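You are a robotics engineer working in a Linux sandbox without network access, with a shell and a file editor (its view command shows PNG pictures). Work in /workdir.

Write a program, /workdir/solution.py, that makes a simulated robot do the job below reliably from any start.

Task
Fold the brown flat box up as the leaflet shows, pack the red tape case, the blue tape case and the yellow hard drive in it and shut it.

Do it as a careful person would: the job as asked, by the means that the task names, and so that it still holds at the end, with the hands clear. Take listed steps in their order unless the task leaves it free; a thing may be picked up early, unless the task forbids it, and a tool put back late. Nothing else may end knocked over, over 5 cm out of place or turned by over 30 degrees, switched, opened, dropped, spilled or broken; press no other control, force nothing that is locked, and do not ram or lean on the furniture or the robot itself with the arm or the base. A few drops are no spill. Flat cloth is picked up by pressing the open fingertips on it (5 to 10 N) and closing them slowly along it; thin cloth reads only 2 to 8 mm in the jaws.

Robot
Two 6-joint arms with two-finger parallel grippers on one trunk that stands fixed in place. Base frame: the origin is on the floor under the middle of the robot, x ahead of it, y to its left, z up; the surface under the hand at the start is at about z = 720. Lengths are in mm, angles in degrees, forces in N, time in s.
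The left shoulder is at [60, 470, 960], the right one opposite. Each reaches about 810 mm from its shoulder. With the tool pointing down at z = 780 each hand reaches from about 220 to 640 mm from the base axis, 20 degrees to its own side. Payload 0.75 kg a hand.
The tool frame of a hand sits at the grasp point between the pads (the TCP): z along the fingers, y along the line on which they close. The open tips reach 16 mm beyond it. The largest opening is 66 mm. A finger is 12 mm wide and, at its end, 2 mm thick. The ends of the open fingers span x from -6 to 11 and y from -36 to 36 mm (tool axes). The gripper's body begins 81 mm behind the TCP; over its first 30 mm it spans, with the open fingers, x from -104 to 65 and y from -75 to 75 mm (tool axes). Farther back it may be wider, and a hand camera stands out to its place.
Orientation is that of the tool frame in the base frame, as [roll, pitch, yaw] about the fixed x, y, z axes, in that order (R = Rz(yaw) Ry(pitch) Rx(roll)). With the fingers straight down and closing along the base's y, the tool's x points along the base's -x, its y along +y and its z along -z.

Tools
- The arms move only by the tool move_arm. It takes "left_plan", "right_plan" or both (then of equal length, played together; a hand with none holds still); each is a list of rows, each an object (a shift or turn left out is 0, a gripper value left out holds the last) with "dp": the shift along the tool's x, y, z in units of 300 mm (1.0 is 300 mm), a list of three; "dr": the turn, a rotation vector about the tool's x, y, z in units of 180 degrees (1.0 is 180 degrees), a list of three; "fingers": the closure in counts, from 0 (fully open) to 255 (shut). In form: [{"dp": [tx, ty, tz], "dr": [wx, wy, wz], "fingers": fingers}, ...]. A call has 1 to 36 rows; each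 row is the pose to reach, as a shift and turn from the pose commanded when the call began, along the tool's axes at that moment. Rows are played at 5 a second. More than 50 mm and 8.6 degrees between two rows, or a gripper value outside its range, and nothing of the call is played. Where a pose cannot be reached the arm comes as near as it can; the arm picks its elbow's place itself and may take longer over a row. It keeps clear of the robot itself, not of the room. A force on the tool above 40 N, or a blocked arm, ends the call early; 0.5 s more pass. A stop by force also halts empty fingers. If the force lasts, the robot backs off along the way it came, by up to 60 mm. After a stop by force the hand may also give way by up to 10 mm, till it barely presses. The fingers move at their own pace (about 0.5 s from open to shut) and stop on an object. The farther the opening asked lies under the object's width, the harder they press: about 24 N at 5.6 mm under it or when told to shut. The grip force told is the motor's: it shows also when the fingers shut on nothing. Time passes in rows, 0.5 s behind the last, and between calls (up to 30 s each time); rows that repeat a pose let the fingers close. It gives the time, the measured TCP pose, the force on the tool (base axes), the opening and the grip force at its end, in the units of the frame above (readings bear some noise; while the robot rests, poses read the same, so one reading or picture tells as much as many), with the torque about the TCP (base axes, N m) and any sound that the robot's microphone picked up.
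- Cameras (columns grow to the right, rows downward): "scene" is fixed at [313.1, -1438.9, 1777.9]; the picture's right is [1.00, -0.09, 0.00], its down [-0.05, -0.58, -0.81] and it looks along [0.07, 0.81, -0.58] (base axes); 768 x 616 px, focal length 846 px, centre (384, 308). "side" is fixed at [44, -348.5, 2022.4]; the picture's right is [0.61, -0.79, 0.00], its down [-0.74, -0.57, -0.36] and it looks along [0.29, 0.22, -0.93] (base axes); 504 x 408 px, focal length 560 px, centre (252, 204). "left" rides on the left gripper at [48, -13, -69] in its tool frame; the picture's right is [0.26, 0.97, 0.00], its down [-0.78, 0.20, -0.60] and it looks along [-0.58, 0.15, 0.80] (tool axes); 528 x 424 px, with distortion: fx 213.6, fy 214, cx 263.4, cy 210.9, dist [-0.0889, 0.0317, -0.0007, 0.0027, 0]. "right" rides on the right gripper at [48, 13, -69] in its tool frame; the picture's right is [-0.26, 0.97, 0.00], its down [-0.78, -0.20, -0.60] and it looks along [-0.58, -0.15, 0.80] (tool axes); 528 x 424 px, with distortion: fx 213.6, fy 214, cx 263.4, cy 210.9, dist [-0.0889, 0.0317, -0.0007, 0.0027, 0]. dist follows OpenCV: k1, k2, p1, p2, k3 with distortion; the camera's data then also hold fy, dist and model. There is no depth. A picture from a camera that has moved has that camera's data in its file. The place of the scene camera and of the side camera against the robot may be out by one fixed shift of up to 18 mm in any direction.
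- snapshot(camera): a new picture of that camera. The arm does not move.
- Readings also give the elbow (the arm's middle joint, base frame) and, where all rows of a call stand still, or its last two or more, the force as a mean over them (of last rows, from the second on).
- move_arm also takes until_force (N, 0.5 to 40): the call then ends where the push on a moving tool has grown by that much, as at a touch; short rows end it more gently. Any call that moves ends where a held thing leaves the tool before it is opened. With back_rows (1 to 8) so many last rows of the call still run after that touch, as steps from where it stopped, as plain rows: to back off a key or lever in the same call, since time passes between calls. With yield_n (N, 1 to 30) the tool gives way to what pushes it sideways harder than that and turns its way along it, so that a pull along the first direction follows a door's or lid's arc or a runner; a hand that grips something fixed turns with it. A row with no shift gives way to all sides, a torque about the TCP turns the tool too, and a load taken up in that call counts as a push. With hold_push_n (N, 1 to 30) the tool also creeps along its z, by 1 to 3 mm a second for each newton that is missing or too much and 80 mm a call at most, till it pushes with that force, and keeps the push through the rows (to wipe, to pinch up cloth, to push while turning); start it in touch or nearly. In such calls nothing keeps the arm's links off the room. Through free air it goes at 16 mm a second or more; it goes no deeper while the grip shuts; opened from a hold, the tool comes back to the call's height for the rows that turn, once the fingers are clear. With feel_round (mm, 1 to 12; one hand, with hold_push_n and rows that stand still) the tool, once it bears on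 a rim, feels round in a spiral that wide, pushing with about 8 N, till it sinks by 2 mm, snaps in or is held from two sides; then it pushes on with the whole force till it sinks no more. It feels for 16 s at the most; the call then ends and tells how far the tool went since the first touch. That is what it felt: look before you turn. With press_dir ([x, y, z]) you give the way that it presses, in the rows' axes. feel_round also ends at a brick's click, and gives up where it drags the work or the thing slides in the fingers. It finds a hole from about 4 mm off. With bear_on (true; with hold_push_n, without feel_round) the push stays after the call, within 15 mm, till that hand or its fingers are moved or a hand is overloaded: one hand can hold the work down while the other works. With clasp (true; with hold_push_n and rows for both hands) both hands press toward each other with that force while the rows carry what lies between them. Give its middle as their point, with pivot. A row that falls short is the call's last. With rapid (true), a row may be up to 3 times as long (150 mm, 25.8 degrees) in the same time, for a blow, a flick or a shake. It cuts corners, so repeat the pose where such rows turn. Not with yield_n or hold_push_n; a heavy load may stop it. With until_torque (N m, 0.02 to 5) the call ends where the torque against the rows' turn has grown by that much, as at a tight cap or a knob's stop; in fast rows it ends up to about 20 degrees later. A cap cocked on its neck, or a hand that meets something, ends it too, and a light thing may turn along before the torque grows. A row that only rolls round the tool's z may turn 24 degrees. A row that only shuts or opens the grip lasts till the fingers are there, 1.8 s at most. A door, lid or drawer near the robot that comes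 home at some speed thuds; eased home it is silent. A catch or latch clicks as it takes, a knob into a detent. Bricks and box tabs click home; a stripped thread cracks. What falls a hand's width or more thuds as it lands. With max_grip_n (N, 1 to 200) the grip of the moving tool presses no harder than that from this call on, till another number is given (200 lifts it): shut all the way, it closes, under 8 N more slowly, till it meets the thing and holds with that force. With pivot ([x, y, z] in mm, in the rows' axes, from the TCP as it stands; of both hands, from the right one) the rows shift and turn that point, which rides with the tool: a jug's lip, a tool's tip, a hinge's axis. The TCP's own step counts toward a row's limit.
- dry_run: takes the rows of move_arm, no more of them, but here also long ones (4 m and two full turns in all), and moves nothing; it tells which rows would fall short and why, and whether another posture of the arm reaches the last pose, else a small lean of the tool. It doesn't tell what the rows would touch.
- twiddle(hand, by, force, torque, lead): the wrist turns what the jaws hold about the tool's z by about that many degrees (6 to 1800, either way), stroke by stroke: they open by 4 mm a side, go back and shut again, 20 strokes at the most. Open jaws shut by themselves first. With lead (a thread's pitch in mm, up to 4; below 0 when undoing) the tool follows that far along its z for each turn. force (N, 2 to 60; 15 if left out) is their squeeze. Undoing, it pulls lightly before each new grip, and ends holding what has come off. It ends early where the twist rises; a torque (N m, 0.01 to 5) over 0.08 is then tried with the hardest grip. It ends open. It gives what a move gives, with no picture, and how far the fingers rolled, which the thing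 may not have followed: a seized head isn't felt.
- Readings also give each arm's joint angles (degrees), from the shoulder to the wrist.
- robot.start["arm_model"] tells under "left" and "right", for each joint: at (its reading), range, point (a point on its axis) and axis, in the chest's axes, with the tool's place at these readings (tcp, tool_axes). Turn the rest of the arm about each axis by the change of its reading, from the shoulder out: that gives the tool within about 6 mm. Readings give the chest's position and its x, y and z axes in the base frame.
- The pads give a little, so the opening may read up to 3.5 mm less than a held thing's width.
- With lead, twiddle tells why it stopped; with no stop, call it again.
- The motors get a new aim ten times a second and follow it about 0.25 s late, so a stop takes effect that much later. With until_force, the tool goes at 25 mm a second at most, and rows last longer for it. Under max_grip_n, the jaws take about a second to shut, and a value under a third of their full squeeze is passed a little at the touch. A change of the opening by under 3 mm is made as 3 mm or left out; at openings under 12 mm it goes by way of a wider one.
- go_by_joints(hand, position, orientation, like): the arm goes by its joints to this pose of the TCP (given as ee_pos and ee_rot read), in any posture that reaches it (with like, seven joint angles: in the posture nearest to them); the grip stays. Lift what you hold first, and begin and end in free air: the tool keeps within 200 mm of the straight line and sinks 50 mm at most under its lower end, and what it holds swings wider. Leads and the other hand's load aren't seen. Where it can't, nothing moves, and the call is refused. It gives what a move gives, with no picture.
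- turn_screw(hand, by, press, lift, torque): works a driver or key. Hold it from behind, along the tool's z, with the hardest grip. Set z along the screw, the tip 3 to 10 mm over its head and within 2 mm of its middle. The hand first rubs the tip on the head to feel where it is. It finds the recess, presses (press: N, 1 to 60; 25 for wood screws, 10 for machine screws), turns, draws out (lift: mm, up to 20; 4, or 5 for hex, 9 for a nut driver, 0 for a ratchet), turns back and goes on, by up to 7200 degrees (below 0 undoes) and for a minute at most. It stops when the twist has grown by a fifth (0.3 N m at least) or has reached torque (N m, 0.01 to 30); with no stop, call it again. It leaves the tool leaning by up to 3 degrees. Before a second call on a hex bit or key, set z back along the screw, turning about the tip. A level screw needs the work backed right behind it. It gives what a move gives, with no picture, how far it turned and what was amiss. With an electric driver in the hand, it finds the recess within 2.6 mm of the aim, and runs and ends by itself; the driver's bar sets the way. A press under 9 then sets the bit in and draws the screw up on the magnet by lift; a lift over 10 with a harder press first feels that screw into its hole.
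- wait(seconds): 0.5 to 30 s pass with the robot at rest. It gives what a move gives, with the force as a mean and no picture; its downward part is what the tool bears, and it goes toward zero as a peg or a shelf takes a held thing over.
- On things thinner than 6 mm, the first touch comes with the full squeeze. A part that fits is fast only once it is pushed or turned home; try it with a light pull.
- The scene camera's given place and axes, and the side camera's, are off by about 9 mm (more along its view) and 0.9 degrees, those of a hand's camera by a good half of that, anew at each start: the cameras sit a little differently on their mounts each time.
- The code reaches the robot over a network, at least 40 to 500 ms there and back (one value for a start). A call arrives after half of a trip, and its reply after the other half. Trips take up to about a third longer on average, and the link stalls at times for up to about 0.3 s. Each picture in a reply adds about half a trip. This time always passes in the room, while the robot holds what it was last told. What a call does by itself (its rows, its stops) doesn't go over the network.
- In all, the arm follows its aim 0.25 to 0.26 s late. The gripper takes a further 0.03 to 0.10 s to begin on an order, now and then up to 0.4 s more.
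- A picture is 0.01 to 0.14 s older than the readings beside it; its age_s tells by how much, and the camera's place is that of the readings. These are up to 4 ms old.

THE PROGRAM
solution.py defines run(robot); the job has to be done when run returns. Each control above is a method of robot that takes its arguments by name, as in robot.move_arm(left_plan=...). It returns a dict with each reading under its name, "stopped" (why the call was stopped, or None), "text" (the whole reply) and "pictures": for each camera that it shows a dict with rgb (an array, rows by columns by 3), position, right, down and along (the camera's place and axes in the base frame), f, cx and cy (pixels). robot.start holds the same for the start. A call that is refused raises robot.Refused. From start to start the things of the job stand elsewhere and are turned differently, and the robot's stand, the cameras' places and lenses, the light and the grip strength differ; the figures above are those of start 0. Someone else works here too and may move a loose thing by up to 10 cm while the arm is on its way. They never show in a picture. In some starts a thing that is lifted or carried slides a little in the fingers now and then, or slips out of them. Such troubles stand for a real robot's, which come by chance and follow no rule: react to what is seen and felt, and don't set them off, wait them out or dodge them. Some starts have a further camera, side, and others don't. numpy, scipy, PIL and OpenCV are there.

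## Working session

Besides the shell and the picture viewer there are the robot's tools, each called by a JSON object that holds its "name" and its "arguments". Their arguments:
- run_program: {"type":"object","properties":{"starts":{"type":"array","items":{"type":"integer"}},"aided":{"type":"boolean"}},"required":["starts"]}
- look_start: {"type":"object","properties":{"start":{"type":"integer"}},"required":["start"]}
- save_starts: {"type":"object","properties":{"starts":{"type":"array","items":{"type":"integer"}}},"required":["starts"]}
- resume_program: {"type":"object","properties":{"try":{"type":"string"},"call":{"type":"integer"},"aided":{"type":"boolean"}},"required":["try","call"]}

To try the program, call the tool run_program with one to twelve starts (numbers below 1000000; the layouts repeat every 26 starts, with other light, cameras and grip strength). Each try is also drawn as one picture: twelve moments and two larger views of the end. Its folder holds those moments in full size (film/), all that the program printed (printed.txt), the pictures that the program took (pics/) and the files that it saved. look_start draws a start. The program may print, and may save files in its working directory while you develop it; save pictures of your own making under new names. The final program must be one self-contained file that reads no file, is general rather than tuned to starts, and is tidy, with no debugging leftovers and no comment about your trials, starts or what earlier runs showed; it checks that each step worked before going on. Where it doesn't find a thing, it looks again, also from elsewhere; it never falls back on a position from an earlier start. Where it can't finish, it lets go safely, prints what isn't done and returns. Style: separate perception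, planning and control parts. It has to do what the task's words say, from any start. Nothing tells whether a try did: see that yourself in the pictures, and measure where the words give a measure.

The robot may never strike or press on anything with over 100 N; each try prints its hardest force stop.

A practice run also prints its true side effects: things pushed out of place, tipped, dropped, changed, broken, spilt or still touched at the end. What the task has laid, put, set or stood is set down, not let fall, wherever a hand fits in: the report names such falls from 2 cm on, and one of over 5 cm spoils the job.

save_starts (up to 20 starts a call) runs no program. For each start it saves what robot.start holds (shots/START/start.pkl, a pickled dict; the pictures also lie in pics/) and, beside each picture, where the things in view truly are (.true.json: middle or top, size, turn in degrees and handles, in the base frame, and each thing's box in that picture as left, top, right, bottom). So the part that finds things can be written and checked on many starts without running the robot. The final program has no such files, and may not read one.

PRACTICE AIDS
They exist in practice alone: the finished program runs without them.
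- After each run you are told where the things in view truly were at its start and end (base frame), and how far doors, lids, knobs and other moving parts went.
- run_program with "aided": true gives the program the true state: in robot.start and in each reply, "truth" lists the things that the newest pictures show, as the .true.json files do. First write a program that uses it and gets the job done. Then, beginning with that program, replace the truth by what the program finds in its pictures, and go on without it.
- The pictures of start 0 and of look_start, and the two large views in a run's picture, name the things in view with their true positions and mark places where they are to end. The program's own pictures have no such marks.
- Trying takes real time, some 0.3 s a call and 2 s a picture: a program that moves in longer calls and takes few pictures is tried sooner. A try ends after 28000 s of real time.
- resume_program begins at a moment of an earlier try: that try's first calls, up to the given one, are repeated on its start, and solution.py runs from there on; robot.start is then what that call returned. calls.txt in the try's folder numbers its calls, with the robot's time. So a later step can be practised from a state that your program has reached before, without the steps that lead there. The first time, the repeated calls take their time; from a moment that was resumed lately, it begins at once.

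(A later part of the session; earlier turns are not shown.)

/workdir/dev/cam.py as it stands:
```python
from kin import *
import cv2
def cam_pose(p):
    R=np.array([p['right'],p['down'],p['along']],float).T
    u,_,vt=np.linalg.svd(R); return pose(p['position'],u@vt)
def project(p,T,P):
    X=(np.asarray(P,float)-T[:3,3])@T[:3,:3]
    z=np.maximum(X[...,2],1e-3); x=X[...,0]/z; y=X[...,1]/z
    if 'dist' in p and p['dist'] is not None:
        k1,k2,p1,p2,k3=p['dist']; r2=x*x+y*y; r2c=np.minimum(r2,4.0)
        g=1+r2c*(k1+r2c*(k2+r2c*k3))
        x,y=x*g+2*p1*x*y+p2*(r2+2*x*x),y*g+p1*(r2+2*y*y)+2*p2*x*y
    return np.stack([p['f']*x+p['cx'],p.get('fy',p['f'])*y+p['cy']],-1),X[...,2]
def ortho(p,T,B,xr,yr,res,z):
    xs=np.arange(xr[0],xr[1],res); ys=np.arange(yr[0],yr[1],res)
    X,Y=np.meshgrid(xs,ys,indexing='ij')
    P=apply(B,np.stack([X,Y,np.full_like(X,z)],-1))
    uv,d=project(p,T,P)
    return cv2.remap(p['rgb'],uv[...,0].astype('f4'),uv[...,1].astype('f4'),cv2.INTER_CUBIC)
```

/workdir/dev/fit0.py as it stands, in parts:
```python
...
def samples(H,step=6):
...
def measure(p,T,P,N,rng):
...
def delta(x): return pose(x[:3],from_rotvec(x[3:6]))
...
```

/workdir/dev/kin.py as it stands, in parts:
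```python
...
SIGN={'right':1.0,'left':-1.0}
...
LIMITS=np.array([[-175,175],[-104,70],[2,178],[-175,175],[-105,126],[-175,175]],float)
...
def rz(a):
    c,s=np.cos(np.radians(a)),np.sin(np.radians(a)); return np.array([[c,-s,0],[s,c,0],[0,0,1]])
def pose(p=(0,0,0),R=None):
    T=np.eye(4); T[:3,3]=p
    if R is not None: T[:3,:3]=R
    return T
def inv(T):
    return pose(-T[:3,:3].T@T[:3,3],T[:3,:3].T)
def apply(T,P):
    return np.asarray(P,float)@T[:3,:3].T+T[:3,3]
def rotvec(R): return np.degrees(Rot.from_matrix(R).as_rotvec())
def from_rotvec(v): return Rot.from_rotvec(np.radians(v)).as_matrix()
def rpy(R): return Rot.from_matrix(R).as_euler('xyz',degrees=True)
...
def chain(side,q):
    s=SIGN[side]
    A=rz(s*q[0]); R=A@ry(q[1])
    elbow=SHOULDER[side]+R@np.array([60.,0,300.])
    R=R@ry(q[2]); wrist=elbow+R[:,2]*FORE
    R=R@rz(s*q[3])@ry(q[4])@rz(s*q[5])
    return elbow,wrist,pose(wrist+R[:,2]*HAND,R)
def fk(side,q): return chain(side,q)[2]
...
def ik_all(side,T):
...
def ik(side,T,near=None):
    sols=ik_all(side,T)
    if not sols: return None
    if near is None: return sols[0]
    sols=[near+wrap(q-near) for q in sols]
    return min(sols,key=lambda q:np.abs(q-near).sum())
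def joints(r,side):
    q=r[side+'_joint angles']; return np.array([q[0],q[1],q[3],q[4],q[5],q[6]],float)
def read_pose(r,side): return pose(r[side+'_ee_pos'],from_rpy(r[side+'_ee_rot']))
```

```bash
cd /workdir/dev; cat > fit1.py <<'EOF'
from fit0 import *
log,pics=pickle.load(open('../runs/004_start20/log.pkl','rb'))
H,Ts,ok=pickle.load(open('fit0.pkl','rb'))
P,N,I=samples(H,8)
obs=[]
for k,(side,li,p) in enumerate(pics):
    if ok[k][0]>.6 or ok[k][1]<60: continue
    m,n,g=measure(p,Ts[k],P,N,3)
    Tr=read_pose(log[li][2],side);q=ik(side,Tr,joints(log[li][2],side))
    qp=joints(log[li-1][2],side);qc=ik(side,log[li][1],q)
    obs.append((side,q,inv(Tr)@cam_pose(p),p,P[g],m[g],n[g],Ts[k],np.sign(q-qp)))
X0={s:[o[2] for o in obs if o[0]==s][0] for s in SIGN}
print(X0)
def grav(side,q):
    e,w,T=chain(side,q);S=SHOULDER[side];u=(w-S)[:2];u/=np.linalg.norm(u)
    g=w+T[:3,2]*90
    r=lambda a,b:(a-b)[:2]@u
    t5=r(g,w)*1.0; t3=r(g,e)*1.0+r(w,e)*.5; t2=r(g,S)*1.0+r((w+e)/2,S)*1+r(e,S)*.6
    lever=np.cross(g-w,[0,0,-1.]);f=(w-e)/300
    R=rz(SIGN[side]*q[0])@ry(q[1]+q[2])@rz(SIGN[side]*q[3])
    return np.array([0,t2/1000,t3/500,SIGN[side]*lever@f/90,lever@R[:,1]/90,0])
def model(x,o,mode):
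    side,q=o[0],o[1];y=x[3:].reshape(2,-1)[int(side=='left')]
    dq=y[:6].copy()
    if mode>=1: dq+=y[12:18]*grav(side,q)
    if mode>=2: dq+=y[18:24]*o[8]
    B=pose([404+x[0],-31+x[1],720],rz(-178.9+x[2]))
    return inv(B)@fk(side,q+dq)@X0[side]@delta(y[6:12])
for mode in (0,1,2):
    def res(x):
        y=x[3:].reshape(2,-1)
        return np.concatenate([((project(o[3],model(x,o,mode),o[4])[0]-o[5])*o[6]).sum(1) for o in obs]+[x[:3]/20,y[:,:6].ravel()/2,y[:,6:9].ravel()/4,y[:,9:12].ravel()/.3,y[:,12:].ravel()])
    r=least_squares(res,np.zeros(3+48),loss='soft_l1',f_scale=.5)
    print(mode,'rms',np.sqrt(np.mean(r.fun**2)),np.median(abs(r.fun)),r.x[:3]);print(r.x[3:].reshape(2,-1))
    E=np.array([np.r_[((o[7]@inv(X0[o[0]]))[:3,3]-(model(r.x,o,mode)@inv(X0[o[0]]))[:3,3]),rotvec((inv(o[7])@model(r.x,o,mode))[:3,:3])] for o in obs])
    print('tcp err rms',np.sqrt((E**2).mean(0)),'max',abs(E).max(0))
EOF
time python3 fit1.py
```

```text
{'right': array([[ -0.26,  -0.78,  -0.58,  47.5 ],
       [  0.97,  -0.21,  -0.15,  12.36],
       [ -0.  ,  -0.6 ,   0.8 , -69.87],
       [  0.  ,   0.  ,   0.  ,   1.  ]]), 'left': array([[  0.26,  -0.78,  -0.58,  46.42],
       [  0.97,   0.21,   0.15, -13.03],
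       [ -0.  ,  -0.6 ,   0.8 , -69.7 ],
       [  0.  ,   0.  ,   0.  ,   1.  ]])}
0 rms 0.6371524024989113 0.3596654744613844 [ 0.03 -0.8  -0.26]
[[-0.73 -0.54  0.17  1.65  0.97 -1.06  3.51  2.12  6.83  0.21 -0.29 -0.26  0.    0.   -0.    0.   -0.   -0.    0.   -0.   -0.    0.   -0.    0.  ]
 [ 0.38 -0.46  0.24 -0.38 -0.2  -1.92  0.52  0.81  2.56 -0.16  0.08  0.08  0.    0.    0.    0.    0.    0.    0.    0.    0.    0.    0.    0.  ]]
tcp err rms [1.47 0.8  0.55 0.29 0.29 0.19] max [3.12 2.26 1.84 0.61 0.66 0.52]
1 rms 0.5990878633380279 0.3233401522635562 [ 0.47 -0.88 -0.28]
[[-0.82 -0.24  0.61  1.71  1.17 -1.11  3.1   2.07  6.24  0.17 -0.22 -0.22  0.   -0.07 -0.92  0.17  0.07  0.    0.    0.    0.    0.    0.   -0.  ]
 [ 0.32 -0.02  0.28 -0.31 -0.02 -1.94  0.52  1.15  2.16 -0.15  0.07  0.08  0.   -0.23 -0.4   0.12  0.01  0.    0.    0.    0.    0.    0.    0.  ]]
tcp err rms [1.25 0.72 0.5  0.24 0.24 0.17] max [2.96 2.09 1.65 0.5  0.61 0.41]
2 rms 0.5710237858616798 0.2937773005789706 [ 0.23 -0.68 -0.3 ]
[[-0.83 -0.34  0.84  1.77  1.2  -1.11  3.28  2.02  6.4   0.14 -0.24 -0.23 -0.    0.01 -1.18  0.14  0.04  0.    0.04  0.03  0.05  0.02  0.03 -0.03]
 [ 0.32 -0.03  0.15 -0.35  0.02 -1.96  0.49  1.28  1.91 -0.14  0.06  0.07 -0.   -0.2  -0.24 -0.01 -0.07  0.    0.02 -0.    0.02 -0.02  0.03  0.  ]]
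tcp err rms [1.17 0.66 0.51 0.22 0.22 0.14] max [2.65 1.71 1.69 0.49 0.55 0.32]
real	0m16.293s
user	0m21.347s
sys	0m0.136s
```

```bash
cd /workdir/dev; cat > fit2.py <<'EOF'
exec(open('fit1.py').read().split('for mode in')[0].replace('print(X0)',''))
def pp(o,z):
    z=z[:16].reshape(2,-1)[int(o[0]=='left')];p=dict(o[3]);p['f']+=z[0];p['fy']+=z[1];p['cx']+=z[2];p['cy']+=z[3];p['dist']=p['dist']+np.r_[z[4:8]*.01,0];return p
for mode,w in ((1,np.r_[1,1,1,1,0,0,0,0]),(1,np.ones(8)),(2,np.ones(8))):
    def res(xx):
        x=xx[:51];z=xx[51:]*np.r_[w,w,1,1];y=x[3:].reshape(2,-1)
        return np.concatenate([((project(pp(o,z),model(x,o,mode),o[4]*[1+z[16]/100,1+z[17]/100,1])[0]-o[5])*o[6]).sum(1) for o in obs]+[x[:3]/20,y[:,:6].ravel()/2,y[:,6:9].ravel()/4,y[:,9:12].ravel()/.3,y[:,12:].ravel(),xx[51:]/3])
    r=least_squares(res,np.zeros(3+48+18),loss='soft_l1',f_scale=.5)
    print(mode,'rms',np.sqrt(np.mean(r.fun**2)),np.median(abs(r.fun)),r.x[:3]);print(r.x[3:51].reshape(2,-1),r.x[51:])
    z=r.x[51:]*np.r_[w,w,1,1];E=[]
    for o in obs:
        M=model(r.x,o,mode)
        rr=least_squares(lambda x:((project(pp(o,z),M@delta(x),o[4]*[1+z[16]/100,1+z[17]/100,1])[0]-o[5])*o[6]).sum(1),np.zeros(6),loss='soft_l1',f_scale=.5)
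        T=M@delta(rr.x)
        E.append(np.r_[(T@inv(X0[o[0]]))[:3,3]-(M@inv(X0[o[0]]))[:3,3],rr.x[3:],np.median(abs(rr.fun))])
    E=np.array(E);print('tcp err rms',np.sqrt((E**2).mean(0)),'max',abs(E).max(0))
EOF
time python3 fit2.py; python3 -c "
import pickle
for s in range(0,26,4):
    d=pickle.load(open(f'../shots/{s}/start.pkl','rb'))
    for c in ('left','right'): p=d['pictures'][c];print(s,c,p['f'],p['fy'],p['cx'],p['cy'],p['dist'])"
```

```text
1 rms 0.4600400367082159 0.2029359468325273 [-0.99 -0.91 -0.3 ]
[[-0.71 -0.25  0.45  1.81  0.99 -1.1   3.04  0.47  7.25  0.17 -0.27 -0.25  0.   -0.11 -0.45  0.27  0.11 -0.    0.   -0.   -0.   -0.    0.   -0.  ]
 [ 0.51  0.34 -0.25 -0.37  0.03 -1.82 -0.49  0.21  2.26 -0.12  0.06  0.08 -0.   -0.34  0.    0.14  0.02  0.   -0.    0.   -0.    0.    0.    0.  ]] [ 0.05  0.29 -0.2  -1.1   0.   -0.   -0.    0.    0.08  0.49 -0.8  -1.12  0.    0.    0.    0.   -0.56 -1.03]
tcp err rms [1.6  2.7  0.66 0.29 0.98 1.6  0.1 ] max [4.34 5.7  1.85 0.69 1.94 2.64 0.18]
1 rms 0.45144984915135117 0.20473778898345024 [-0.91 -1.13 -0.32]
[[-0.74 -0.21  0.36  1.81  1.   -1.1   3.03  0.52  6.65  0.18 -0.26 -0.24 -0.   -0.13 -0.35  0.28  0.09  0.   -0.    0.   -0.    0.    0.   -0.  ]
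 [ 0.52  0.43 -0.33 -0.38  0.05 -1.72 -0.33  0.28  2.36 -0.16  0.22  0.19  0.   -0.35 -0.    0.06 -0.02  0.    0.   -0.    0.    0.   -0.    0.  ]] [ 0.56  0.85 -0.19 -1.14 -0.18  0.16  0.01  0.01  0.06  0.23  0.03 -1.02 -0.01 -0.09 -0.05  0.11 -0.59 -1.05]
tcp err rms [1.49 3.46 1.68 0.32 1.01 1.56 0.1 ] max [3.98 7.01 3.76 0.94 1.81 2.61 0.16]
2 rms 0.4427871847872922 0.19880319176388692 [-0.96 -0.98 -0.32]
[[-0.74 -0.18  0.4   1.84  1.05 -1.1   2.84  0.52  6.39  0.16 -0.29 -0.25  0.   -0.11 -0.49  0.29  0.1   0.   -0.    0.03  0.04  0.    0.01  0.01]
 [ 0.51  0.41 -0.33 -0.39  0.05 -1.76 -0.52  0.15  2.45 -0.12  0.18  0.17 -0.   -0.34  0.03 -0.   -0.05  0.    0.01  0.02  0.02 -0.01  0.01  0.01]] [ 0.71  0.96 -0.43 -1.16 -0.18  0.15  0.   -0.   -0.1   0.09 -0.27 -1.24 -0.08 -0.07 -0.08  0.08 -0.56 -1.02]
tcp err rms [6.1  4.93 2.12 0.32 1.16 1.56 0.1 ] max [13.27 12.78  5.27  0.95  2.91  3.63  0.16]
0 left 213.6 214.0 263.4 210.9 [-0.0889  0.0317 -0.0007  0.0027  0.    ]
0 right 213.6 214.0 263.4 210.9 [-0.0889  0.0317 -0.0007  0.0027  0.    ]
4 left 213.6 214.0 263.4 210.9 [-0.0889  0.0317 -0.0007  0.0027  0.    ]
4 right 213.6 214.0 263.4 210.9 [-0.0889  0.0317 -0.0007  0.0027  0.    ]
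8 left 213.6 214.0 263.4 210.9 [-0.0889  0.0317 -0.0007  0.0027  0.    ]
8 right 213.6 214.0 263.4 210.9 [-0.0889  0.0317 -0.0007  0.0027  0.    ]
12 left 213.6 214.0 263.4 210.9 [-0.0889  0.0317 -0.0007  0.0027  0.    ]
12 right 213.6 214.0 263.4 210.9 [-0.0889  0.0317 -0.0007  0.0027  0.    ]
16 left 213.6 214.0 263.4 210.9 [-0.0889  0.0317 -0.0007  0.0027  0.    ]
16 right 213.6 214.0 263.4 210.9 [-0.0889  0.0317 -0.0007  0.0027  0.    ]
20 left 213.6 214.0 263.4 210.9 [-0.0889  0.0317 -0.0007  0.0027  0.    ]
20 right 213.6 214.0 263.4 210.9 [-0.0889  0.0317 -0.0007  0.0027  0.    ]
24 left 213.6 214.0 263.4 210.9 [-0.0889  0.0317 -0.0007  0.0027  0.    ]
24 right 213.6 214.0 263.4 210.9 [-0.0889  0.0317 -0.0007  0.0027  0.    ]
real	0m30.076s
user	0m36.094s
sys	0m0.156s
```

```bash
cd /workdir/dev; cat > fit3.py <<'EOF'
from kin import *
import pickle
np.set_printoptions(precision=2,suppress=True,linewidth=200)
log,pics=pickle.load(open('../runs/004_start20/log.pkl','rb'))
exec('def grav'+open('fit1.py').read().split('def grav')[1].split('def model')[0])
for side in ('right','left'):
    L=[l for l in log if l[0]==side]
    qm=np.array([ik(side,read_pose(l[2],side),joints(l[2],side)) for l in L]); qc=np.array([ik(side,l[1],q) for l,q in zip(L,qm)])
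    e=qm-qc; dq=np.diff(qm,axis=0,prepend=qm[:1]);G=np.array([grav(side,q) for q in qm])
    for j in range(6):
        for name,m in (('pos',dq[:,j]>0.5),('neg',dq[:,j]<-0.5)):
            A=np.c_[np.ones(m.sum()),G[m,j]];c=np.linalg.lstsq(A,e[m,j],rcond=None)[0]
            big=abs(dq[m,j])>4;res=e[m,j]-A@c
            if j in(1,2,4): print(side,j,name,c,'res %.2f'%res.std(),'big %.2f+-%.2f small %.2f+-%.2f'%(res[big].mean(),res[big].std(),res[~big].mean(),res[~big].std()),'G',G[m,j].min().round(2),G[m,j].max().round(2))
    F=np.array([l[2][side+'_contact_force'] for l in L]);print(F.mean(0),F.std(0))
EOF
python3 fit3.py
```

```text
right 1 pos [ 0.96 -0.57] res 0.48 big -0.16+-0.18 small 0.05+-0.54 G 0.87 1.15
right 1 neg [ 4.21 -2.05] res 0.56 big -0.26+-0.82 small 0.11+-0.35 G 0.84 1.12
right 2 pos [-0.58  0.84] res 0.42 big -0.11+-0.41 small 0.09+-0.41 G 0.73 0.9
right 2 neg [ 1.19 -0.38] res 0.41 big 0.07+-0.43 small -0.06+-0.39 G 0.8 0.93
right 4 pos [-0.21  0.49] res 0.26 big -0.02+-0.26 small 0.01+-0.25 G -0.27 0.25
right 4 neg [0.15 0.08] res 0.23 big 0.05+-0.25 small -0.02+-0.23 G -0.26 0.56
[-0.22 -0.48 -0.31] [3.27 3.36 1.11]
left 1 pos [-1.23  1.4 ] res 0.16 big -0.03+-0.17 small 0.03+-0.14 G 0.83 1.14
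left 1 neg [1.59 0.6 ] res 0.55 big -0.05+-0.59 small 0.08+-0.47 G 0.75 1.06
left 2 pos [-0.76  1.33] res 0.36 big -0.03+-0.46 small 0.02+-0.24 G 0.66 0.91
left 2 neg [-0.52  1.48] res 0.34 big 0.08+-0.30 small -0.04+-0.35 G 0.68 0.93
left 4 pos [-0.34 -0.06] res 0.26 big 0.06+-0.31 small -0.03+-0.23 G -0.34 0.43
left 4 neg [0.15 0.5 ] res 0.27 big -0.10+-0.26 small 0.06+-0.26 G -0.27 0.42
[-0.32  0.44 -0.3 ] [2.47 2.61 1.22]
```

```bash
cd /workdir; cat > solution.py <<'EOF'
import sys,pickle; sys.path.insert(0,'/workdir/dev')
from cam import *
def run(robot):
    p=robot.start['pictures']['scene'];C=np.array(p['position'])
    out=[]
    aim=np.array([640,10,830.]);v=(aim-C)/np.linalg.norm(aim-C)
    z=np.array([0,0,-1.]);z-=v*(z@v);z/=np.linalg.norm(z)
    mid=C+v*640
    for name,R in (('x',np.c_[-v,np.cross(z,-v),z]),('y',np.c_[np.cross(v,z),v,z])):
        for shift in (40,):
            T=pose(mid+z*shift,R)
            print(ik_all('left',T))
            r=robot.go_by_joints(hand='left',position=list(T[:3,3]),orientation=list(rpy(R)))
            for f in (0,255):
                r=robot.move_arm(left_plan=[{'fingers':f}]*4)
                out.append((name,f,read_pose(r,'left'),robot.snapshot(camera='scene')['pictures']['scene']))
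    pickle.dump(out,open('log.pkl','wb'))
    print(' '*3000)
EOF
```

```text
(no output)
```

{"name": "run_program", "arguments": {"starts": [20], "aided": true}}

```text
start 20: the program ran to its end; ended at 11 s after 10 calls; force stops 0; side effects: none; picture: runs/005_start20/film.png
truly, at the start (base frame, mm): brown flat box middle [404.0, -31.0, 721.0], turned -179.0 degrees; red tape case middle [379.0, 234.0, 740.0], turned -177.0 degrees; brown flat box inside top [404.0, -33.0, 723.0], turned -179.0 degrees; blue tape case middle [374.0, 319.0, 740.0], turned -177.0 degrees; yellow hard drive middle [369.0, 404.0, 740.0], turned -177.0 degrees; brown flat box right side middle [281.0, -34.0, 721.0], turned to 0.0 degrees (shut 90.0, open 0.0); brown flat box right front ear middle [279.0, 67.0, 721.0], turned to -0.0 degrees (shut 90.0, open 0.0); brown flat box right back ear middle [283.0, -131.0, 721.0], turned to 0.0 degrees (shut 90.0, open 0.0); brown flat box front wall middle [402.0, 67.0, 721.0], turned to -0.0 degrees (shut 90.0, open 0.0); brown flat box wall top middle [402.0, 92.0, 721.0], turned to -0.0 degrees (shut 90.0, open 0.0); brown flat box back wall middle [406.0, -130.0, 721.0], turned to -0.0 degrees (shut 90.0, open 0.0); brown flat box inner wall middle [401.0, 116.0, 721.0], turned to 0.0 degrees (shut 90.0, open 0.0); small work board middle [374.0, 319.0, 726.0], turned -177.0 degrees; brown flat box right lid wing middle [295.0, -228.0, 721.0], turned to 0.0 degrees (shut 90.0, open 0.0); brown flat box left side middle [527.0, -29.0, 721.0], turned to 0.0 degrees (shut 90.0, open 0.0); brown flat box lid middle [408.0, -223.0, 721.0], turned to 0.0 degrees (shut 90.0, open 0.0)
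truly, at the end (base frame, mm): brown flat box middle [404.0, -31.0, 721.0], turned -179.0 degrees; red tape case middle [379.0, 234.0, 740.0], turned -177.0 degrees; brown flat box inside top [404.0, -33.0, 723.0], turned -179.0 degrees; blue tape case middle [374.0, 319.0, 740.0], turned -177.0 degrees; yellow hard drive middle [369.0, 404.0, 740.0], turned -177.0 degrees; brown flat box right side middle [281.0, -34.0, 721.0], turned to 0.0 degrees (shut 90.0, open 0.0); brown flat box right front ear middle [279.0, 67.0, 721.0], turned to -0.0 degrees (shut 90.0, open 0.0); brown flat box right back ear middle [283.0, -131.0, 721.0], turned to 0.0 degrees (shut 90.0, open 0.0); brown flat box front wall middle [402.0, 67.0, 721.0], turned to -0.0 degrees (shut 90.0, open 0.0); brown flat box wall top middle [402.0, 92.0, 721.0], turned to -0.0 degrees (shut 90.0, open 0.0); brown flat box back wall middle [406.0, -130.0, 721.0], turned to -0.0 degrees (shut 90.0, open 0.0); brown flat box inner wall middle [401.0, 116.0, 721.0], turned to 0.0 degrees (shut 90.0, open 0.0); brown flat box right lid wing middle [295.0, -228.0, 721.0], turned to 0.0 degrees (shut 90.0, open 0.0); brown flat box left side middle [527.0, -29.0, 721.0], turned to 0.0 degrees (shut 90.0, open 0.0); brown flat box lid middle [408.0, -223.0, 721.0], turned to 0.0 degrees (shut 90.0, open 0.0); brown flat box left front ear middle [525.0, 71.0, 721.0], turned to -0.0 degrees (shut 90.0, open 0.0)
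truly, parts that move: brown flat box right side turns from 90 (shut) to 0 (open) degrees: 0 at the start, 0 to 0 on the way, 0 at the end; brown flat box right front ear turns from 90 (shut) to 0 (open) degrees: -0 at the start, -0 to -0 on the way, -0 at the end; brown flat box right back ear turns from 90 (shut) to 0 (open) degrees: 0 at the start, 0 to 0 on the way, 0 at the end; brown flat box front wall turns from 90 (shut) to 0 (open) degrees: -0 at the start, -0 to -0 on the way, -0 at the end; brown flat box wall top turns from 90 (shut) to 0 (open) degrees: -0 at the start, -0 to -0 on the way, -0 at the end; brown flat box back wall turns from 90 (shut) to 0 (open) degrees: -0 at the start, -0 to -0 on the way, -0 at the end; brown flat box inner wall turns from 90 (shut) to 0 (open) degrees: 0 at the start, 0 to 0 on the way, 0 at the end; brown flat box right lid wing turns from 90 (shut) to 0 (open) degrees: 0 at the start, 0 to 0 on the way, 0 at the end
```

```bash
cd /workdir/dev; python3 -c "
from cam import *
import pickle,glob
out=pickle.load(open(sorted(glob.glob('../runs/*/log.pkl'))[-1],'rb'))
ims=[]
for name,f,T,p in out[:3]:
    k=2.0
    a=np.arange(-120,120,1/k);z=np.arange(-230,50,1/k);Z,A=np.meshgrid(z,a,indexing='ij')
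    P=np.stack([A*0,A,Z],-1) if name=='x' else np.stack([A,A*0,Z],-1)
    uv,_=project(p,cam_pose(p),apply(T,P))
    im=cv2.remap(p['rgb'],uv[...,0].astype('f4'),uv[...,1].astype('f4'),cv2.INTER_CUBIC);im=(255*(im/255.)**.55).astype('u1')
    for t in range(-100,120,20):
        for w in range(-220,50,20): cv2.circle(im,(int((t+120)*k),int((w+230)*k)),1,(0,255,0) if t and w else (255,0,0),-1)
    ims.append(im)
cv2.imwrite('../viz/a.png',np.hstack(ims)[:,:,::-1])
"
```

```text
(no output)
```

View /workdir/viz/a.png

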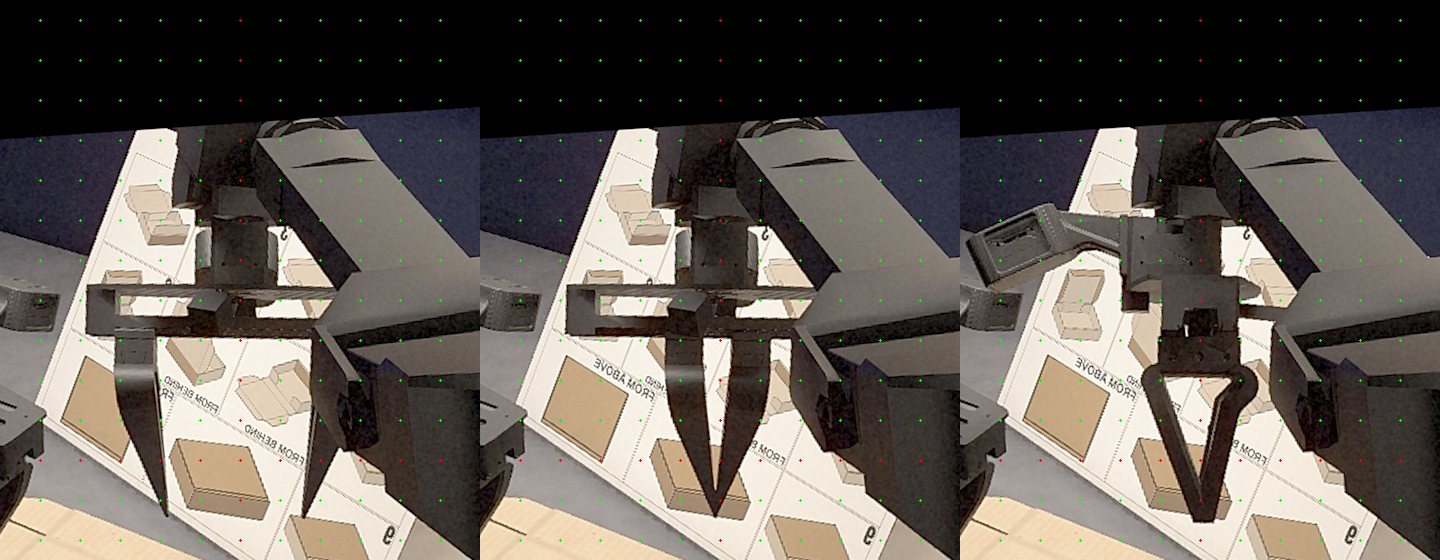

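```bash
cd /workdir/dev; cat > ctl.py <<'EOF'
from cam import *
SAG=np.array([0,1.25,.5,0,0,0.]); FRICTION=np.array([.15,1.0,.3,.15,.22,.2])
TIP=16.0
def slerp(A,B,t):
    return pose(A[:3,3]+(B[:3,3]-A[:3,3])*t,A[:3,:3]@from_rotvec(rotvec(A[:3,:3].T@B[:3,:3])*t))
def gap(A,B): return np.linalg.norm(A[:3,3]-B[:3,3]),np.linalg.norm(rotvec(A[:3,:3].T@B[:3,:3]))
def densify(start,way,step=30.,turn=6.):
    out=[]
    for T in way:
        d,a=gap(start,T);n=max(1,int(np.ceil(max(d/step,a/turn))))
        out+=[slerp(start,T,k/n) for k in range(1,n+1)];start=T
    return out
def unit(v): v=np.asarray(v,float);return v/np.linalg.norm(v)
def frame(z,y):
    z=unit(z);y=unit(np.asarray(y,float)-z*(z@y));return np.c_[np.cross(y,z),y,z]
def at_tip(p,R,y=0.,back=0.):
    return pose(np.asarray(p,float)-R@np.array([2.5,y,TIP-back]),R)
def counts(gap_mm): return int(round(np.clip(255*(1-gap_mm/66.),0,255)))
class Arm:
    def __init__(s,side,r):
        s.side=side;s.offset=np.zeros(6);s.dir=np.zeros(6);s.fingers=0;s.q=joints(r,side);s.read(r);s.cmd=read_pose(r,side);s.aim=s.q.copy()
    def read(s,r):
        q=joints(r,s.side);qq=ik(s.side,read_pose(r,s.side),q)
        s.q=qq if qq is not None and np.abs(qq-q).max()<.6 else q
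        s.force=np.array(r.get(s.side+'_mean force',r[s.side+'_contact_force']));s.gap=r[s.side+'_finger_gap'];s.grip=r[s.side+'_grasp_force']
    @property
    def T(s): return fk(s.side,s.q+s.offset)
    @property
    def goal(s): return fk(s.side,s.aim+s.offset)
    def tip(s,y=0): return apply(s.T,[2.5,y,TIP])
    def commands(s,poses):
        out=[]
        for T in poses:
            q=ik(s.side,T,s.aim+s.offset)
            if q is None: raise ValueError('out of reach %s %s'%(s.side,T[:3,3]))
            q=q-s.offset
            if (q<LIMITS[:,0]+1).any() or (q>LIMITS[:,1]-1).any(): raise ValueError('joint limit %s %s'%(s.side,q))
            s.dir=np.clip(s.dir+(q-s.aim)/.15,-1,1);s.aim=q
            out.append(fk(s.side,q-SAG+FRICTION*s.dir))
        return out
class Rig:
    def __init__(s,robot):
        s.robot=robot;s.calls=0;s.arm={k:Arm(k,robot.start) for k in SIGN};s.last=robot.start;s.sounds=[]
    def call(s,name,**kw):
        r=getattr(s.robot,name)(**kw);s.calls+=1
        if 'left_ee_pos' in r:
            s.last=r;s.t=r['t']
            for a in s.arm.values(): a.read(r)
        if r.get('stopped'): print('STOP',s.calls,r['stopped'][:300])
        for l in r['text'].split('\n'):
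            if not l.startswith(('t:','left_','right_','chest','left joints','right joints','taken','stopped')): print('TEXT',s.calls,l[:200])
        return r
    def jump(s,side,T,q=None):
        a=s.arm[side];q=(ik(side,T) if q is None else q)-a.offset;a.dir=np.sign(q-a.q);a.aim=q
        qc=q-SAG+FRICTION*a.dir;a.cmd=fk(side,qc)
        return s.call('go_by_joints',hand=side,position=list(a.cmd[:3,3]),orientation=list(rpy(a.cmd[:3,:3])),like=list(np.insert(qc,2,0)))
    def play(s,cmds,fingers=None,**kw):
        """cmds: side -> commanded poses; fingers: side -> counts (one, or one a row)."""
        fingers=fingers or {};n=max(len(c) for c in cmds.values());rows=[];prev={k:s.arm[k].cmd for k in cmds}
        for i in range(n):
            now={k:c[min(i,len(c)-1)] for k,c in cmds.items()}
            m=max(1,*(int(np.ceil(max(gap(prev[k],now[k])[0]/48,gap(prev[k],now[k])[1]/8.3))) for k in cmds))
            f={k:int(v if np.isscalar(v) else v[min(i,len(v)-1)]) for k,v in fingers.items() if v is not None}
            rows+=[({k:slerp(prev[k],now[k],j/m) for k in cmds},f) for j in range(1,m+1)];prev=now
        for i in range(0,len(rows),36):
            part=rows[i:i+36];args={}
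            for k in cmds:
                a=s.arm[k];plan=[]
                for T,f in part:
                    D=inv(a.cmd)@T[k];row={'dp':list(D[:3,3]/300),'dr':list(rotvec(D[:3,:3])/180)}
                    if k in f: row['fingers']=a.fingers=f[k]
                    plan.append(row)
                args[k+'_plan']=plan;a.cmd=part[-1][0][k]
            r=s.call('move_arm',**args,**kw)
            if r['stopped']:
                for k in cmds:
                    a=s.arm[k];a.cmd=fk(k,a.q-SAG);a.aim=a.q.copy()
                return r
        return r
    def move(s,side,way,fingers=None,step=30.,turn=6.,hold=0,**kw):
        a=s.arm[side]
        if isinstance(way,np.ndarray): way=[way]
        c=a.commands(densify(a.goal,way,step,turn))
        return s.play({side:c+[c[-1]]*hold},{side:fingers},**kw)
    def grip(s,side,fingers,rows=3,**kw):
        return s.play({side:[s.arm[side].cmd]*rows},{side:fingers},**kw)
    def settle(s,side,tol=1.5,tries=3):
        a=s.arm[side]
        for _ in range(tries):
            if np.linalg.norm(apply(a.T,[0,0,TIP])-apply(a.goal,[0,0,TIP]))<tol: return
            e=a.aim-a.q;e[np.abs(e)<.08]=0
            qc=ik(side,a.cmd,a.q);back=e*a.dir<0
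            qc=qc+e;qc[back]=(a.aim-SAG+.8*FRICTION*np.sign(e))[back];a.dir[e!=0]=np.sign(e)[e!=0]
            s.play({side:[fk(side,qc)]})
    def look(s,camera):
        r=s.call('snapshot',camera=camera);s.truth=r.get('truth');return r['pictures'][camera]
EOF
cat > exp.py <<'EOF'
from ctl import *
import pickle,sys,traceback
np.set_printoptions(precision=1,suppress=True,linewidth=220)
DOWN=np.diag([-1.,1,-1])
def truth(rig,r=None):
    return {t['name'].replace('brown flat box ','').replace('brown flat ',''):t for t in (r or rig.last)['truth']}
def report(rig,tag,side=None,B=None):
    T=truth(rig);b=T.get('box',{})
    s=' '.join('%s=%.0f'%(''.join(w[0] for w in n.split()) if ' ' in n else n,t['now']) for n,t in T.items() if 'now' in t and abs(t['now'])>=1)
    out='%d %s | box %s %s t%s | %s'%(rig.calls,tag,b.get('centre'),b.get('yaw'),b.get('tilt'),s)
    for k in ([side] if isinstance(side,str) else side or []):
        a=rig.arm[k];f=lambda T:apply(inv(B)@T,[2.5,0,TIP])
        out+=' | %s tip %s err %s F %s gap %.1f'%(k[0],f(a.T),f(a.T)-f(a.goal),a.force,a.gap)
    print(out)
def save(rig,name,**kw):
    r=rig.robot;rig.robot=None;pickle.dump((rig,kw),open(name+'.pkl','wb'));rig.robot=r;print('saved',name,'at call',rig.calls)
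def load(robot,path):
    rig,kw=pickle.load(open('/workdir/runs/'+path+'.pkl','rb'));rig.robot=robot;return rig,kw
def rig20(robot):
    rig=Rig(robot);rig.arm['right'].offset=np.array([-.71,-.36,.08,1.81,1.0,-1.1]);rig.arm['left'].offset=np.array([.51,0,-.25,-.37,.03,-1.82])
    return rig,pose([403.3,-31.6,720],rz(-179.1))
EOF
cat > ../solution.py <<'EOF'
import sys; sys.path.insert(0,'/workdir/dev')
from exp import *
def run(robot):
    try: main(robot)
    except Exception: traceback.print_exc(file=sys.stdout)
    print(' '*3000)
def main(robot):
    rig,B=rig20(robot);RB=B[:3,:3];both=['left','right']
    rig.look('scene')
    # right holds the floor
    Rr=RB@frame([0,-.5,-1],[1,0,0])
    Rr=Rr if abs(ik('right',pose(apply(B,[0,40,50]),Rr))[5])<abs(ik('right',pose(apply(B,[0,40,50]),Rr@rz(180)))[5]) else Rr@rz(180)
    rig.jump('right',at_tip(apply(B,[0,40,90]),Rr))
    rig.move('right',at_tip(apply(B,[0,40,20]),Rr),fingers=255,step=15);report(rig,'above','right',B)
    for z in (5,0,-5,-10,-15,-20):
        rig.move('right',at_tip(apply(B,[0,40,z]),Rr),step=5,hold=2);report(rig,'press %d'%z,'right',B)
    save(rig,'held',B=B)
    # left scoops the inner wall's edge
    Rl=RB@frame([0,1,-1],[0,1,1])
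    print(ik_all('left',pose(apply(B,[0,-190,30]),Rl)),ik_all('left',pose(apply(B,[0,-190,30]),Rl@rz(180))))
    Rl=Rl if abs(ik('left',pose(apply(B,[0,-190,30]),Rl))[5])<abs(ik('left',pose(apply(B,[0,-190,30]),Rl@rz(180)))[5]) else Rl@rz(180)
    rig.jump('left',at_tip(apply(B,[0,-180,80]),Rl))
    rig.move('left',at_tip(apply(B,[0,-180,15]),Rl),fingers=255,step=15);report(rig,'above','left',B)
    rig.move('left',at_tip(apply(B,[0,-180,-6]),Rl),step=5,hold=2);report(rig,'down','left',B)
    for y in (-174,-168,-164,-160,-155,-150):
        rig.move('left',at_tip(apply(B,[0,y,-6]),Rl),step=3,hold=2);report(rig,'slide %d'%y,'left',B)
    rig.look('scene');rig.look('left')
    for z in (0,5,10,15,20,30):
        rig.move('left',at_tip(apply(B,[0,-150,z]),Rl),step=3,hold=2);report(rig,'lift %d'%z,'left',B)
    rig.look('scene');rig.look('left')
EOF
cat > /workdir/dev/last.sh <<'EOF'
#!/bin/bash
d=$(ls -d /workdir/runs/* | tail -${1:-1} | head -1); echo $d; grep -v '^ *$' $d/printed.txt | cut -c1-${2:-260}
EOF
chmod +x last.sh
```

```text
(no output)
```

{"name": "run_program", "arguments": {"starts": [20], "aided": true}}

```text
start 20: the program ran to its end; ended at 36 s after 28 calls; force stops 0; side effects: masters is still touched; picture: runs/006_start20/film.png
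truly, at the start (base frame, mm): brown flat box middle [404.0, -31.0, 721.0], turned -179.0 degrees; red tape case middle [379.0, 234.0, 740.0], turned -177.0 degrees; brown flat box inside top [404.0, -33.0, 723.0], turned -179.0 degrees; blue tape case middle [374.0, 319.0, 740.0], turned -177.0 degrees; yellow hard drive middle [369.0, 404.0, 740.0], turned -177.0 degrees; brown flat box right side middle [281.0, -34.0, 721.0], turned to 0.0 degrees (shut 90.0, open 0.0); brown flat box right front ear middle [279.0, 67.0, 721.0], turned to -0.0 degrees (shut 90.0, open 0.0); brown flat box right back ear middle [283.0, -131.0, 721.0], turned to 0.0 degrees (shut 90.0, open 0.0); brown flat box front wall middle [402.0, 67.0, 721.0], turned to -0.0 degrees (shut 90.0, open 0.0); brown flat box wall top middle [402.0, 92.0, 721.0], turned to -0.0 degrees (shut 90.0, open 0.0); brown flat box back wall middle [406.0, -130.0, 721.0], turned to -0.0 degrees (shut 90.0, open 0.0); brown flat box inner wall middle [401.0, 116.0, 721.0], turned to 0.0 degrees (shut 90.0, open 0.0); small work board middle [374.0, 319.0, 726.0], turned -177.0 degrees; brown flat box right lid wing middle [295.0, -228.0, 721.0], turned to 0.0 degrees (shut 90.0, open 0.0); brown flat box left side middle [527.0, -29.0, 721.0], turned to 0.0 degrees (shut 90.0, open 0.0); brown flat box lid middle [408.0, -223.0, 721.0], turned to 0.0 degrees (shut 90.0, open 0.0)
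truly, at the end (base frame, mm): brown flat box middle [414.0, -19.0, 721.0], turned -179.0 degrees; red tape case middle [380.0, 198.0, 740.0], turned -178.0 degrees; brown flat box inside top [414.0, -21.0, 723.0], turned -179.0 degrees; blue tape case middle [374.0, 319.0, 740.0], turned -177.0 degrees; yellow hard drive middle [369.0, 404.0, 740.0], turned -177.0 degrees; brown flat box inner wall middle [411.0, 129.0, 722.0], turned to -0.0 degrees (shut 90.0, open 0.0); brown flat box wall top middle [412.0, 104.0, 722.0], turned to -0.0 degrees (shut 90.0, open 0.0); brown flat box back wall middle [416.0, -117.0, 722.0], turned to 0.3 degrees (shut 90.0, open 0.0); brown flat box front wall middle [412.0, 79.0, 722.0], turned to 0.3 degrees (shut 90.0, open 0.0); brown flat box right front ear middle [289.0, 79.0, 722.0], turned to -0.0 degrees (shut 90.0, open 0.0); brown flat box left side middle [537.0, -17.0, 721.0], turned to 0.1 degrees (shut 90.0, open 0.0); brown flat box left back ear middle [539.0, -114.0, 722.0], turned to 0.1 degrees (shut 90.0, open 0.0); brown flat box right side middle [291.0, -21.0, 722.0], turned to 0.1 degrees (shut 90.0, open 0.0); brown flat box right back ear middle [293.0, -119.0, 722.0], turned to 0.1 degrees (shut 90.0, open 0.0); brown flat box left front ear middle [535.0, 84.0, 722.0], turned to -0.0 degrees (shut 90.0, open 0.0); brown flat box lid middle [417.0, -210.0, 722.0], turned to -0.3 degrees (shut 90.0, open 0.0)
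truly, parts that move: brown flat box right side turns from 90 (shut) to 0 (open) degrees: 0 at the start, 0 to 0.1 on the way, 0.1 at the end; brown flat box right front ear turns from 90 (shut) to 0 (open) degrees: -0 at the start, -0 to -0 on the way, -0 at the end; brown flat box right back ear turns from 90 (shut) to 0 (open) degrees: 0 at the start, 0 to 0.1 on the way, 0.1 at the end; brown flat box front wall turns from 90 (shut) to 0 (open) degrees: -0 at the start, -0 to 0.3 on the way, 0.3 at the end; brown flat box wall top turns from 90 (shut) to 0 (open) degrees: -0 at the start, -0 to -0 on the way, -0 at the end; brown flat box back wall turns from 90 (shut) to 0 (open) degrees: -0 at the start, -0 to 0.3 on the way, 0.3 at the end; brown flat box inner wall turns from 90 (shut) to 0 (open) degrees: 0 at the start, 0 to 0 on the way, -0 at the end; brown flat box right lid wing turns from 90 (shut) to 0 (open) degrees: 0 at the start, 0 to 0 on the way, 0 at the end
```

```bash
/workdir/dev/last.sh
```

```text
/workdir/runs/006_start20
3 above | box [404.0, -31.0, 721.0] -179.0 t0 |  | r tip [-0.5 41.7 20.2] err [-0.5  1.7  0.2] F [-3.  -2.9  2.3] gap 0.0
4 press 5 | box [405.0, -30.0, 721.0] -179.0 t0 |  | r tip [-2.2 40.1  6.6] err [-2.2  0.1  1.6] F [-3.5 -3.7  3.9] gap 0.0
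5 press 0 | box [406.0, -29.0, 721.0] -179.0 t0 |  | r tip [-3.7 38.2  6.6] err [-3.7 -1.8  6.6] F [-4.4 -5.1  9.7] gap 0.0
6 press -5 | box [407.0, -27.0, 721.0] -179.0 t0 |  | r tip [-4.5 37.3  6.4] err [-4.5 -2.7 11.4] F [-6.2 -6.7 14.6] gap 0.0
7 press -10 | box [409.0, -25.0, 721.0] -179.0 t0 |  | r tip [-6.8 35.   6.2] err [-6.8 -5.  16.2] F [-7.7 -8.6 19.4] gap 0.0
8 press -15 | box [410.0, -23.0, 721.0] -179.0 t0 |  | r tip [-8.2 33.3  6.4] err [-8.2 -6.7 21.4] F [-7.8 -9.2 21.9] gap 0.0
9 press -20 | box [412.0, -21.0, 721.0] -179.0 t0 |  | r tip [-10.4  31.5   6.1] err [-10.4  -8.5  26.1] F [ -9.4 -10.3  25.7] gap 0.0
saved held at call 9
[array([ 26.7,  39.1, 112.5,  85.6,  38.9, 132.2]), array([ 26.7,  39.1, 112.5, -94.4, -38.9, -47.8])] [array([ 26.7,  39.1, 112.5,  85.6,  38.9, -47.8]), array([ 26.7,  39.1, 112.5, -94.4, -38.9, 132.2])]
11 above | box [413.0, -21.0, 721.0] -179.0 t0 |  | l tip [  -0.5 -179.1   16.4] err [-0.5  0.9  1.4] F [-2.9  2.8  3.7] gap 0.0
12 down | box [413.0, -20.0, 721.0] -179.0 t0 |  | l tip [  -7.7 -175.3    9.2] err [-7.7  4.7 15.2] F [-7.3  4.7 22.2] gap 0.0
13 slide -174 | box [413.0, -20.0, 721.0] -179.0 t0 |  | l tip [ -11.2 -172.     9.3] err [-11.2   2.   15.3] F [-4.6  6.6 20.5] gap 0.0
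14 slide -168 | box [413.0, -20.0, 721.0] -179.0 t0 |  | l tip [ -12.5 -164.6    9.5] err [-12.5   3.4  15.5] F [-3.5  6.2 20.5] gap 0.0
15 slide -164 | box [413.0, -20.0, 721.0] -179.0 t0 |  | l tip [ -12.5 -161.8    9.6] err [-12.5   2.2  15.6] F [-2.6  7.1 20.3] gap 0.0
16 slide -160 | box [413.0, -20.0, 721.0] -179.0 t0 |  | l tip [ -12.5 -158.     9.5] err [-12.5   2.   15.5] F [-2.   6.  18.3] gap 0.0
17 slide -155 | box [413.0, -20.0, 721.0] -179.0 t0 |  | l tip [ -12.2 -153.     9.5] err [-12.2   2.   15.5] F [-2.1  6.2 18.6] gap 0.0
18 slide -150 | box [414.0, -19.0, 721.0] -179.0 t0 |  | l tip [ -11.3 -148.6    9.6] err [-11.3   1.4  15.6] F [-1.8  6.7 18.4] gap 0.0
21 lift 0 | box [414.0, -19.0, 721.0] -179.0 t0 |  | l tip [  -7.6 -147.4    9. ] err [-7.6  2.6  9. ] F [ 4.8 -0.8  3. ] gap 0.0
22 lift 5 | box [414.0, -19.0, 721.0] -179.0 t0 |  | l tip [  -3.6 -148.6    8.3] err [-3.6  1.4  3.3] F [ 3.9 -1.9 -0.5] gap 0.0
23 lift 10 | box [414.0, -19.0, 721.0] -179.0 t0 |  | l tip [  -0.7 -150.5    8.9] err [-0.7 -0.5 -1.1] F [ 2.7 -1.5 -3.5] gap 0.0
24 lift 15 | box [414.0, -19.0, 721.0] -179.0 t0 |  | l tip [   0.6 -150.2   13.1] err [ 0.6 -0.2 -1.9] F [ 2.4 -1.1 -3.4] gap 0.0
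25 lift 20 | box [414.0, -19.0, 721.0] -179.0 t0 |  | l tip [   1.  -149.7   17.1] err [ 1.   0.3 -2.9] F [ 1.8 -1.8 -3.5] gap 0.0
26 lift 30 | box [414.0, -19.0, 721.0] -179.0 t0 |  | l tip [  -0.7 -148.8   28.6] err [-0.7  1.2 -1.4] F [ 2.6 -1.9 -3.8] gap 0.0
```

```bash
cd /workdir/dev; cat >> kin.py <<'EOF'
def jacobian(side,q,point=(0,0,0)):
    """Tool twist (mm, degrees) at a tool point for a degree of each joint."""
    T=fk(side,q);p=apply(T,point);cols=[]
    for d in np.eye(6)*1e-3:
        U=fk(side,q+d);cols.append(np.r_[apply(U,point)-p,rotvec(U[:3,:3]@T[:3,:3].T)]*1e3)
    return np.array(cols).T
EOF
python3 -c "
from kin import *
import pickle
np.set_printoptions(precision=2,suppress=True,linewidth=200)
log,pics=pickle.load(open('../runs/004_start20/log.pkl','rb'))
for side in ('right','left'):
    L=[l for l in log if l[0]==side]
    qm=np.array([ik(side,read_pose(l[2],side),joints(l[2],side)) for l in L]); qc=np.array([ik(side,l[1],q) for l,q in zip(L,qm)])
    e=qm-qc;tau=[]
    for l,q in zip(L,qm):
        J=jacobian(side,q);tau.append(J[:3].T@l[2][side+'_contact_force']/1000*57.3+J[3:].T@l[2][side+'_torque'])
    tau=np.array(tau)
    for j in range(6):
        c=np.polyfit(e[:,j],tau[:,j],1);print(side,j,'Nm/deg',c,'corr %.2f'%np.corrcoef(e[:,j],tau[:,j])[0,1],'tau sd %.2f'%tau[:,j].std())
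# pressing data
from exp import *
B=pose([403.3,-31.6,720],rz(-179.1));Rr=B[:3,:3]@frame([0,-.5,-1],[1,0,0])
for R in (Rr,Rr@rz(180)):
  q=ik('right',at_tip(apply(B,[0,40,0]),R));J=jacobian('right',q,[0,0,16]);print(q,J[:3].T@np.array([-5.9,-6.6,21.8])/1000*57.3)
print(J[:3])
"
```

```text
right 0 Nm/deg [ 0.52 -0.03] corr 0.29 tau sd 0.34
right 1 Nm/deg [0.09 0.12] corr 0.15 tau sd 0.58
right 2 Nm/deg [ 1.83 -0.66] corr 0.72 tau sd 1.29
right 3 Nm/deg [ 0.04 -0.02] corr 0.09 tau sd 0.13
right 4 Nm/deg [-0.3  0.1] corr -0.12 tau sd 0.86
right 5 Nm/deg [0.01 0.01] corr 0.19 tau sd 0.03
left 0 Nm/deg [0.11 0.03] corr 0.06 tau sd 0.36
left 1 Nm/deg [ 0.26 -0.11] corr 0.42 tau sd 0.56
left 2 Nm/deg [ 1.55 -0.63] corr 0.60 tau sd 0.97
left 3 Nm/deg [ 0.2 -0. ] corr 0.48 tau sd 0.12
left 4 Nm/deg [0.36 0.12] corr 0.19 tau sd 0.67
left 5 Nm/deg [ 0.01 -0.  ] corr 0.11 tau sd 0.03
[ 41.4  44.6  91.8  39.9  32.  -81.7] [ 0.1 -9.3 -2.3  0.5  1.2  0. ]
[40.9 44.5 92.6 40.7 31.7 97. ] [ 0.1 -9.2 -2.2  0.5  1.2  0. ]
[[-6.9 -3.2 -5.4 -0.3 -3.7  0. ]
 [ 6.  -2.8 -4.7  1.8 -0.5  0. ]
 [ 0.  -9.1 -4.6  0.9 -0.2  0. ]]
```

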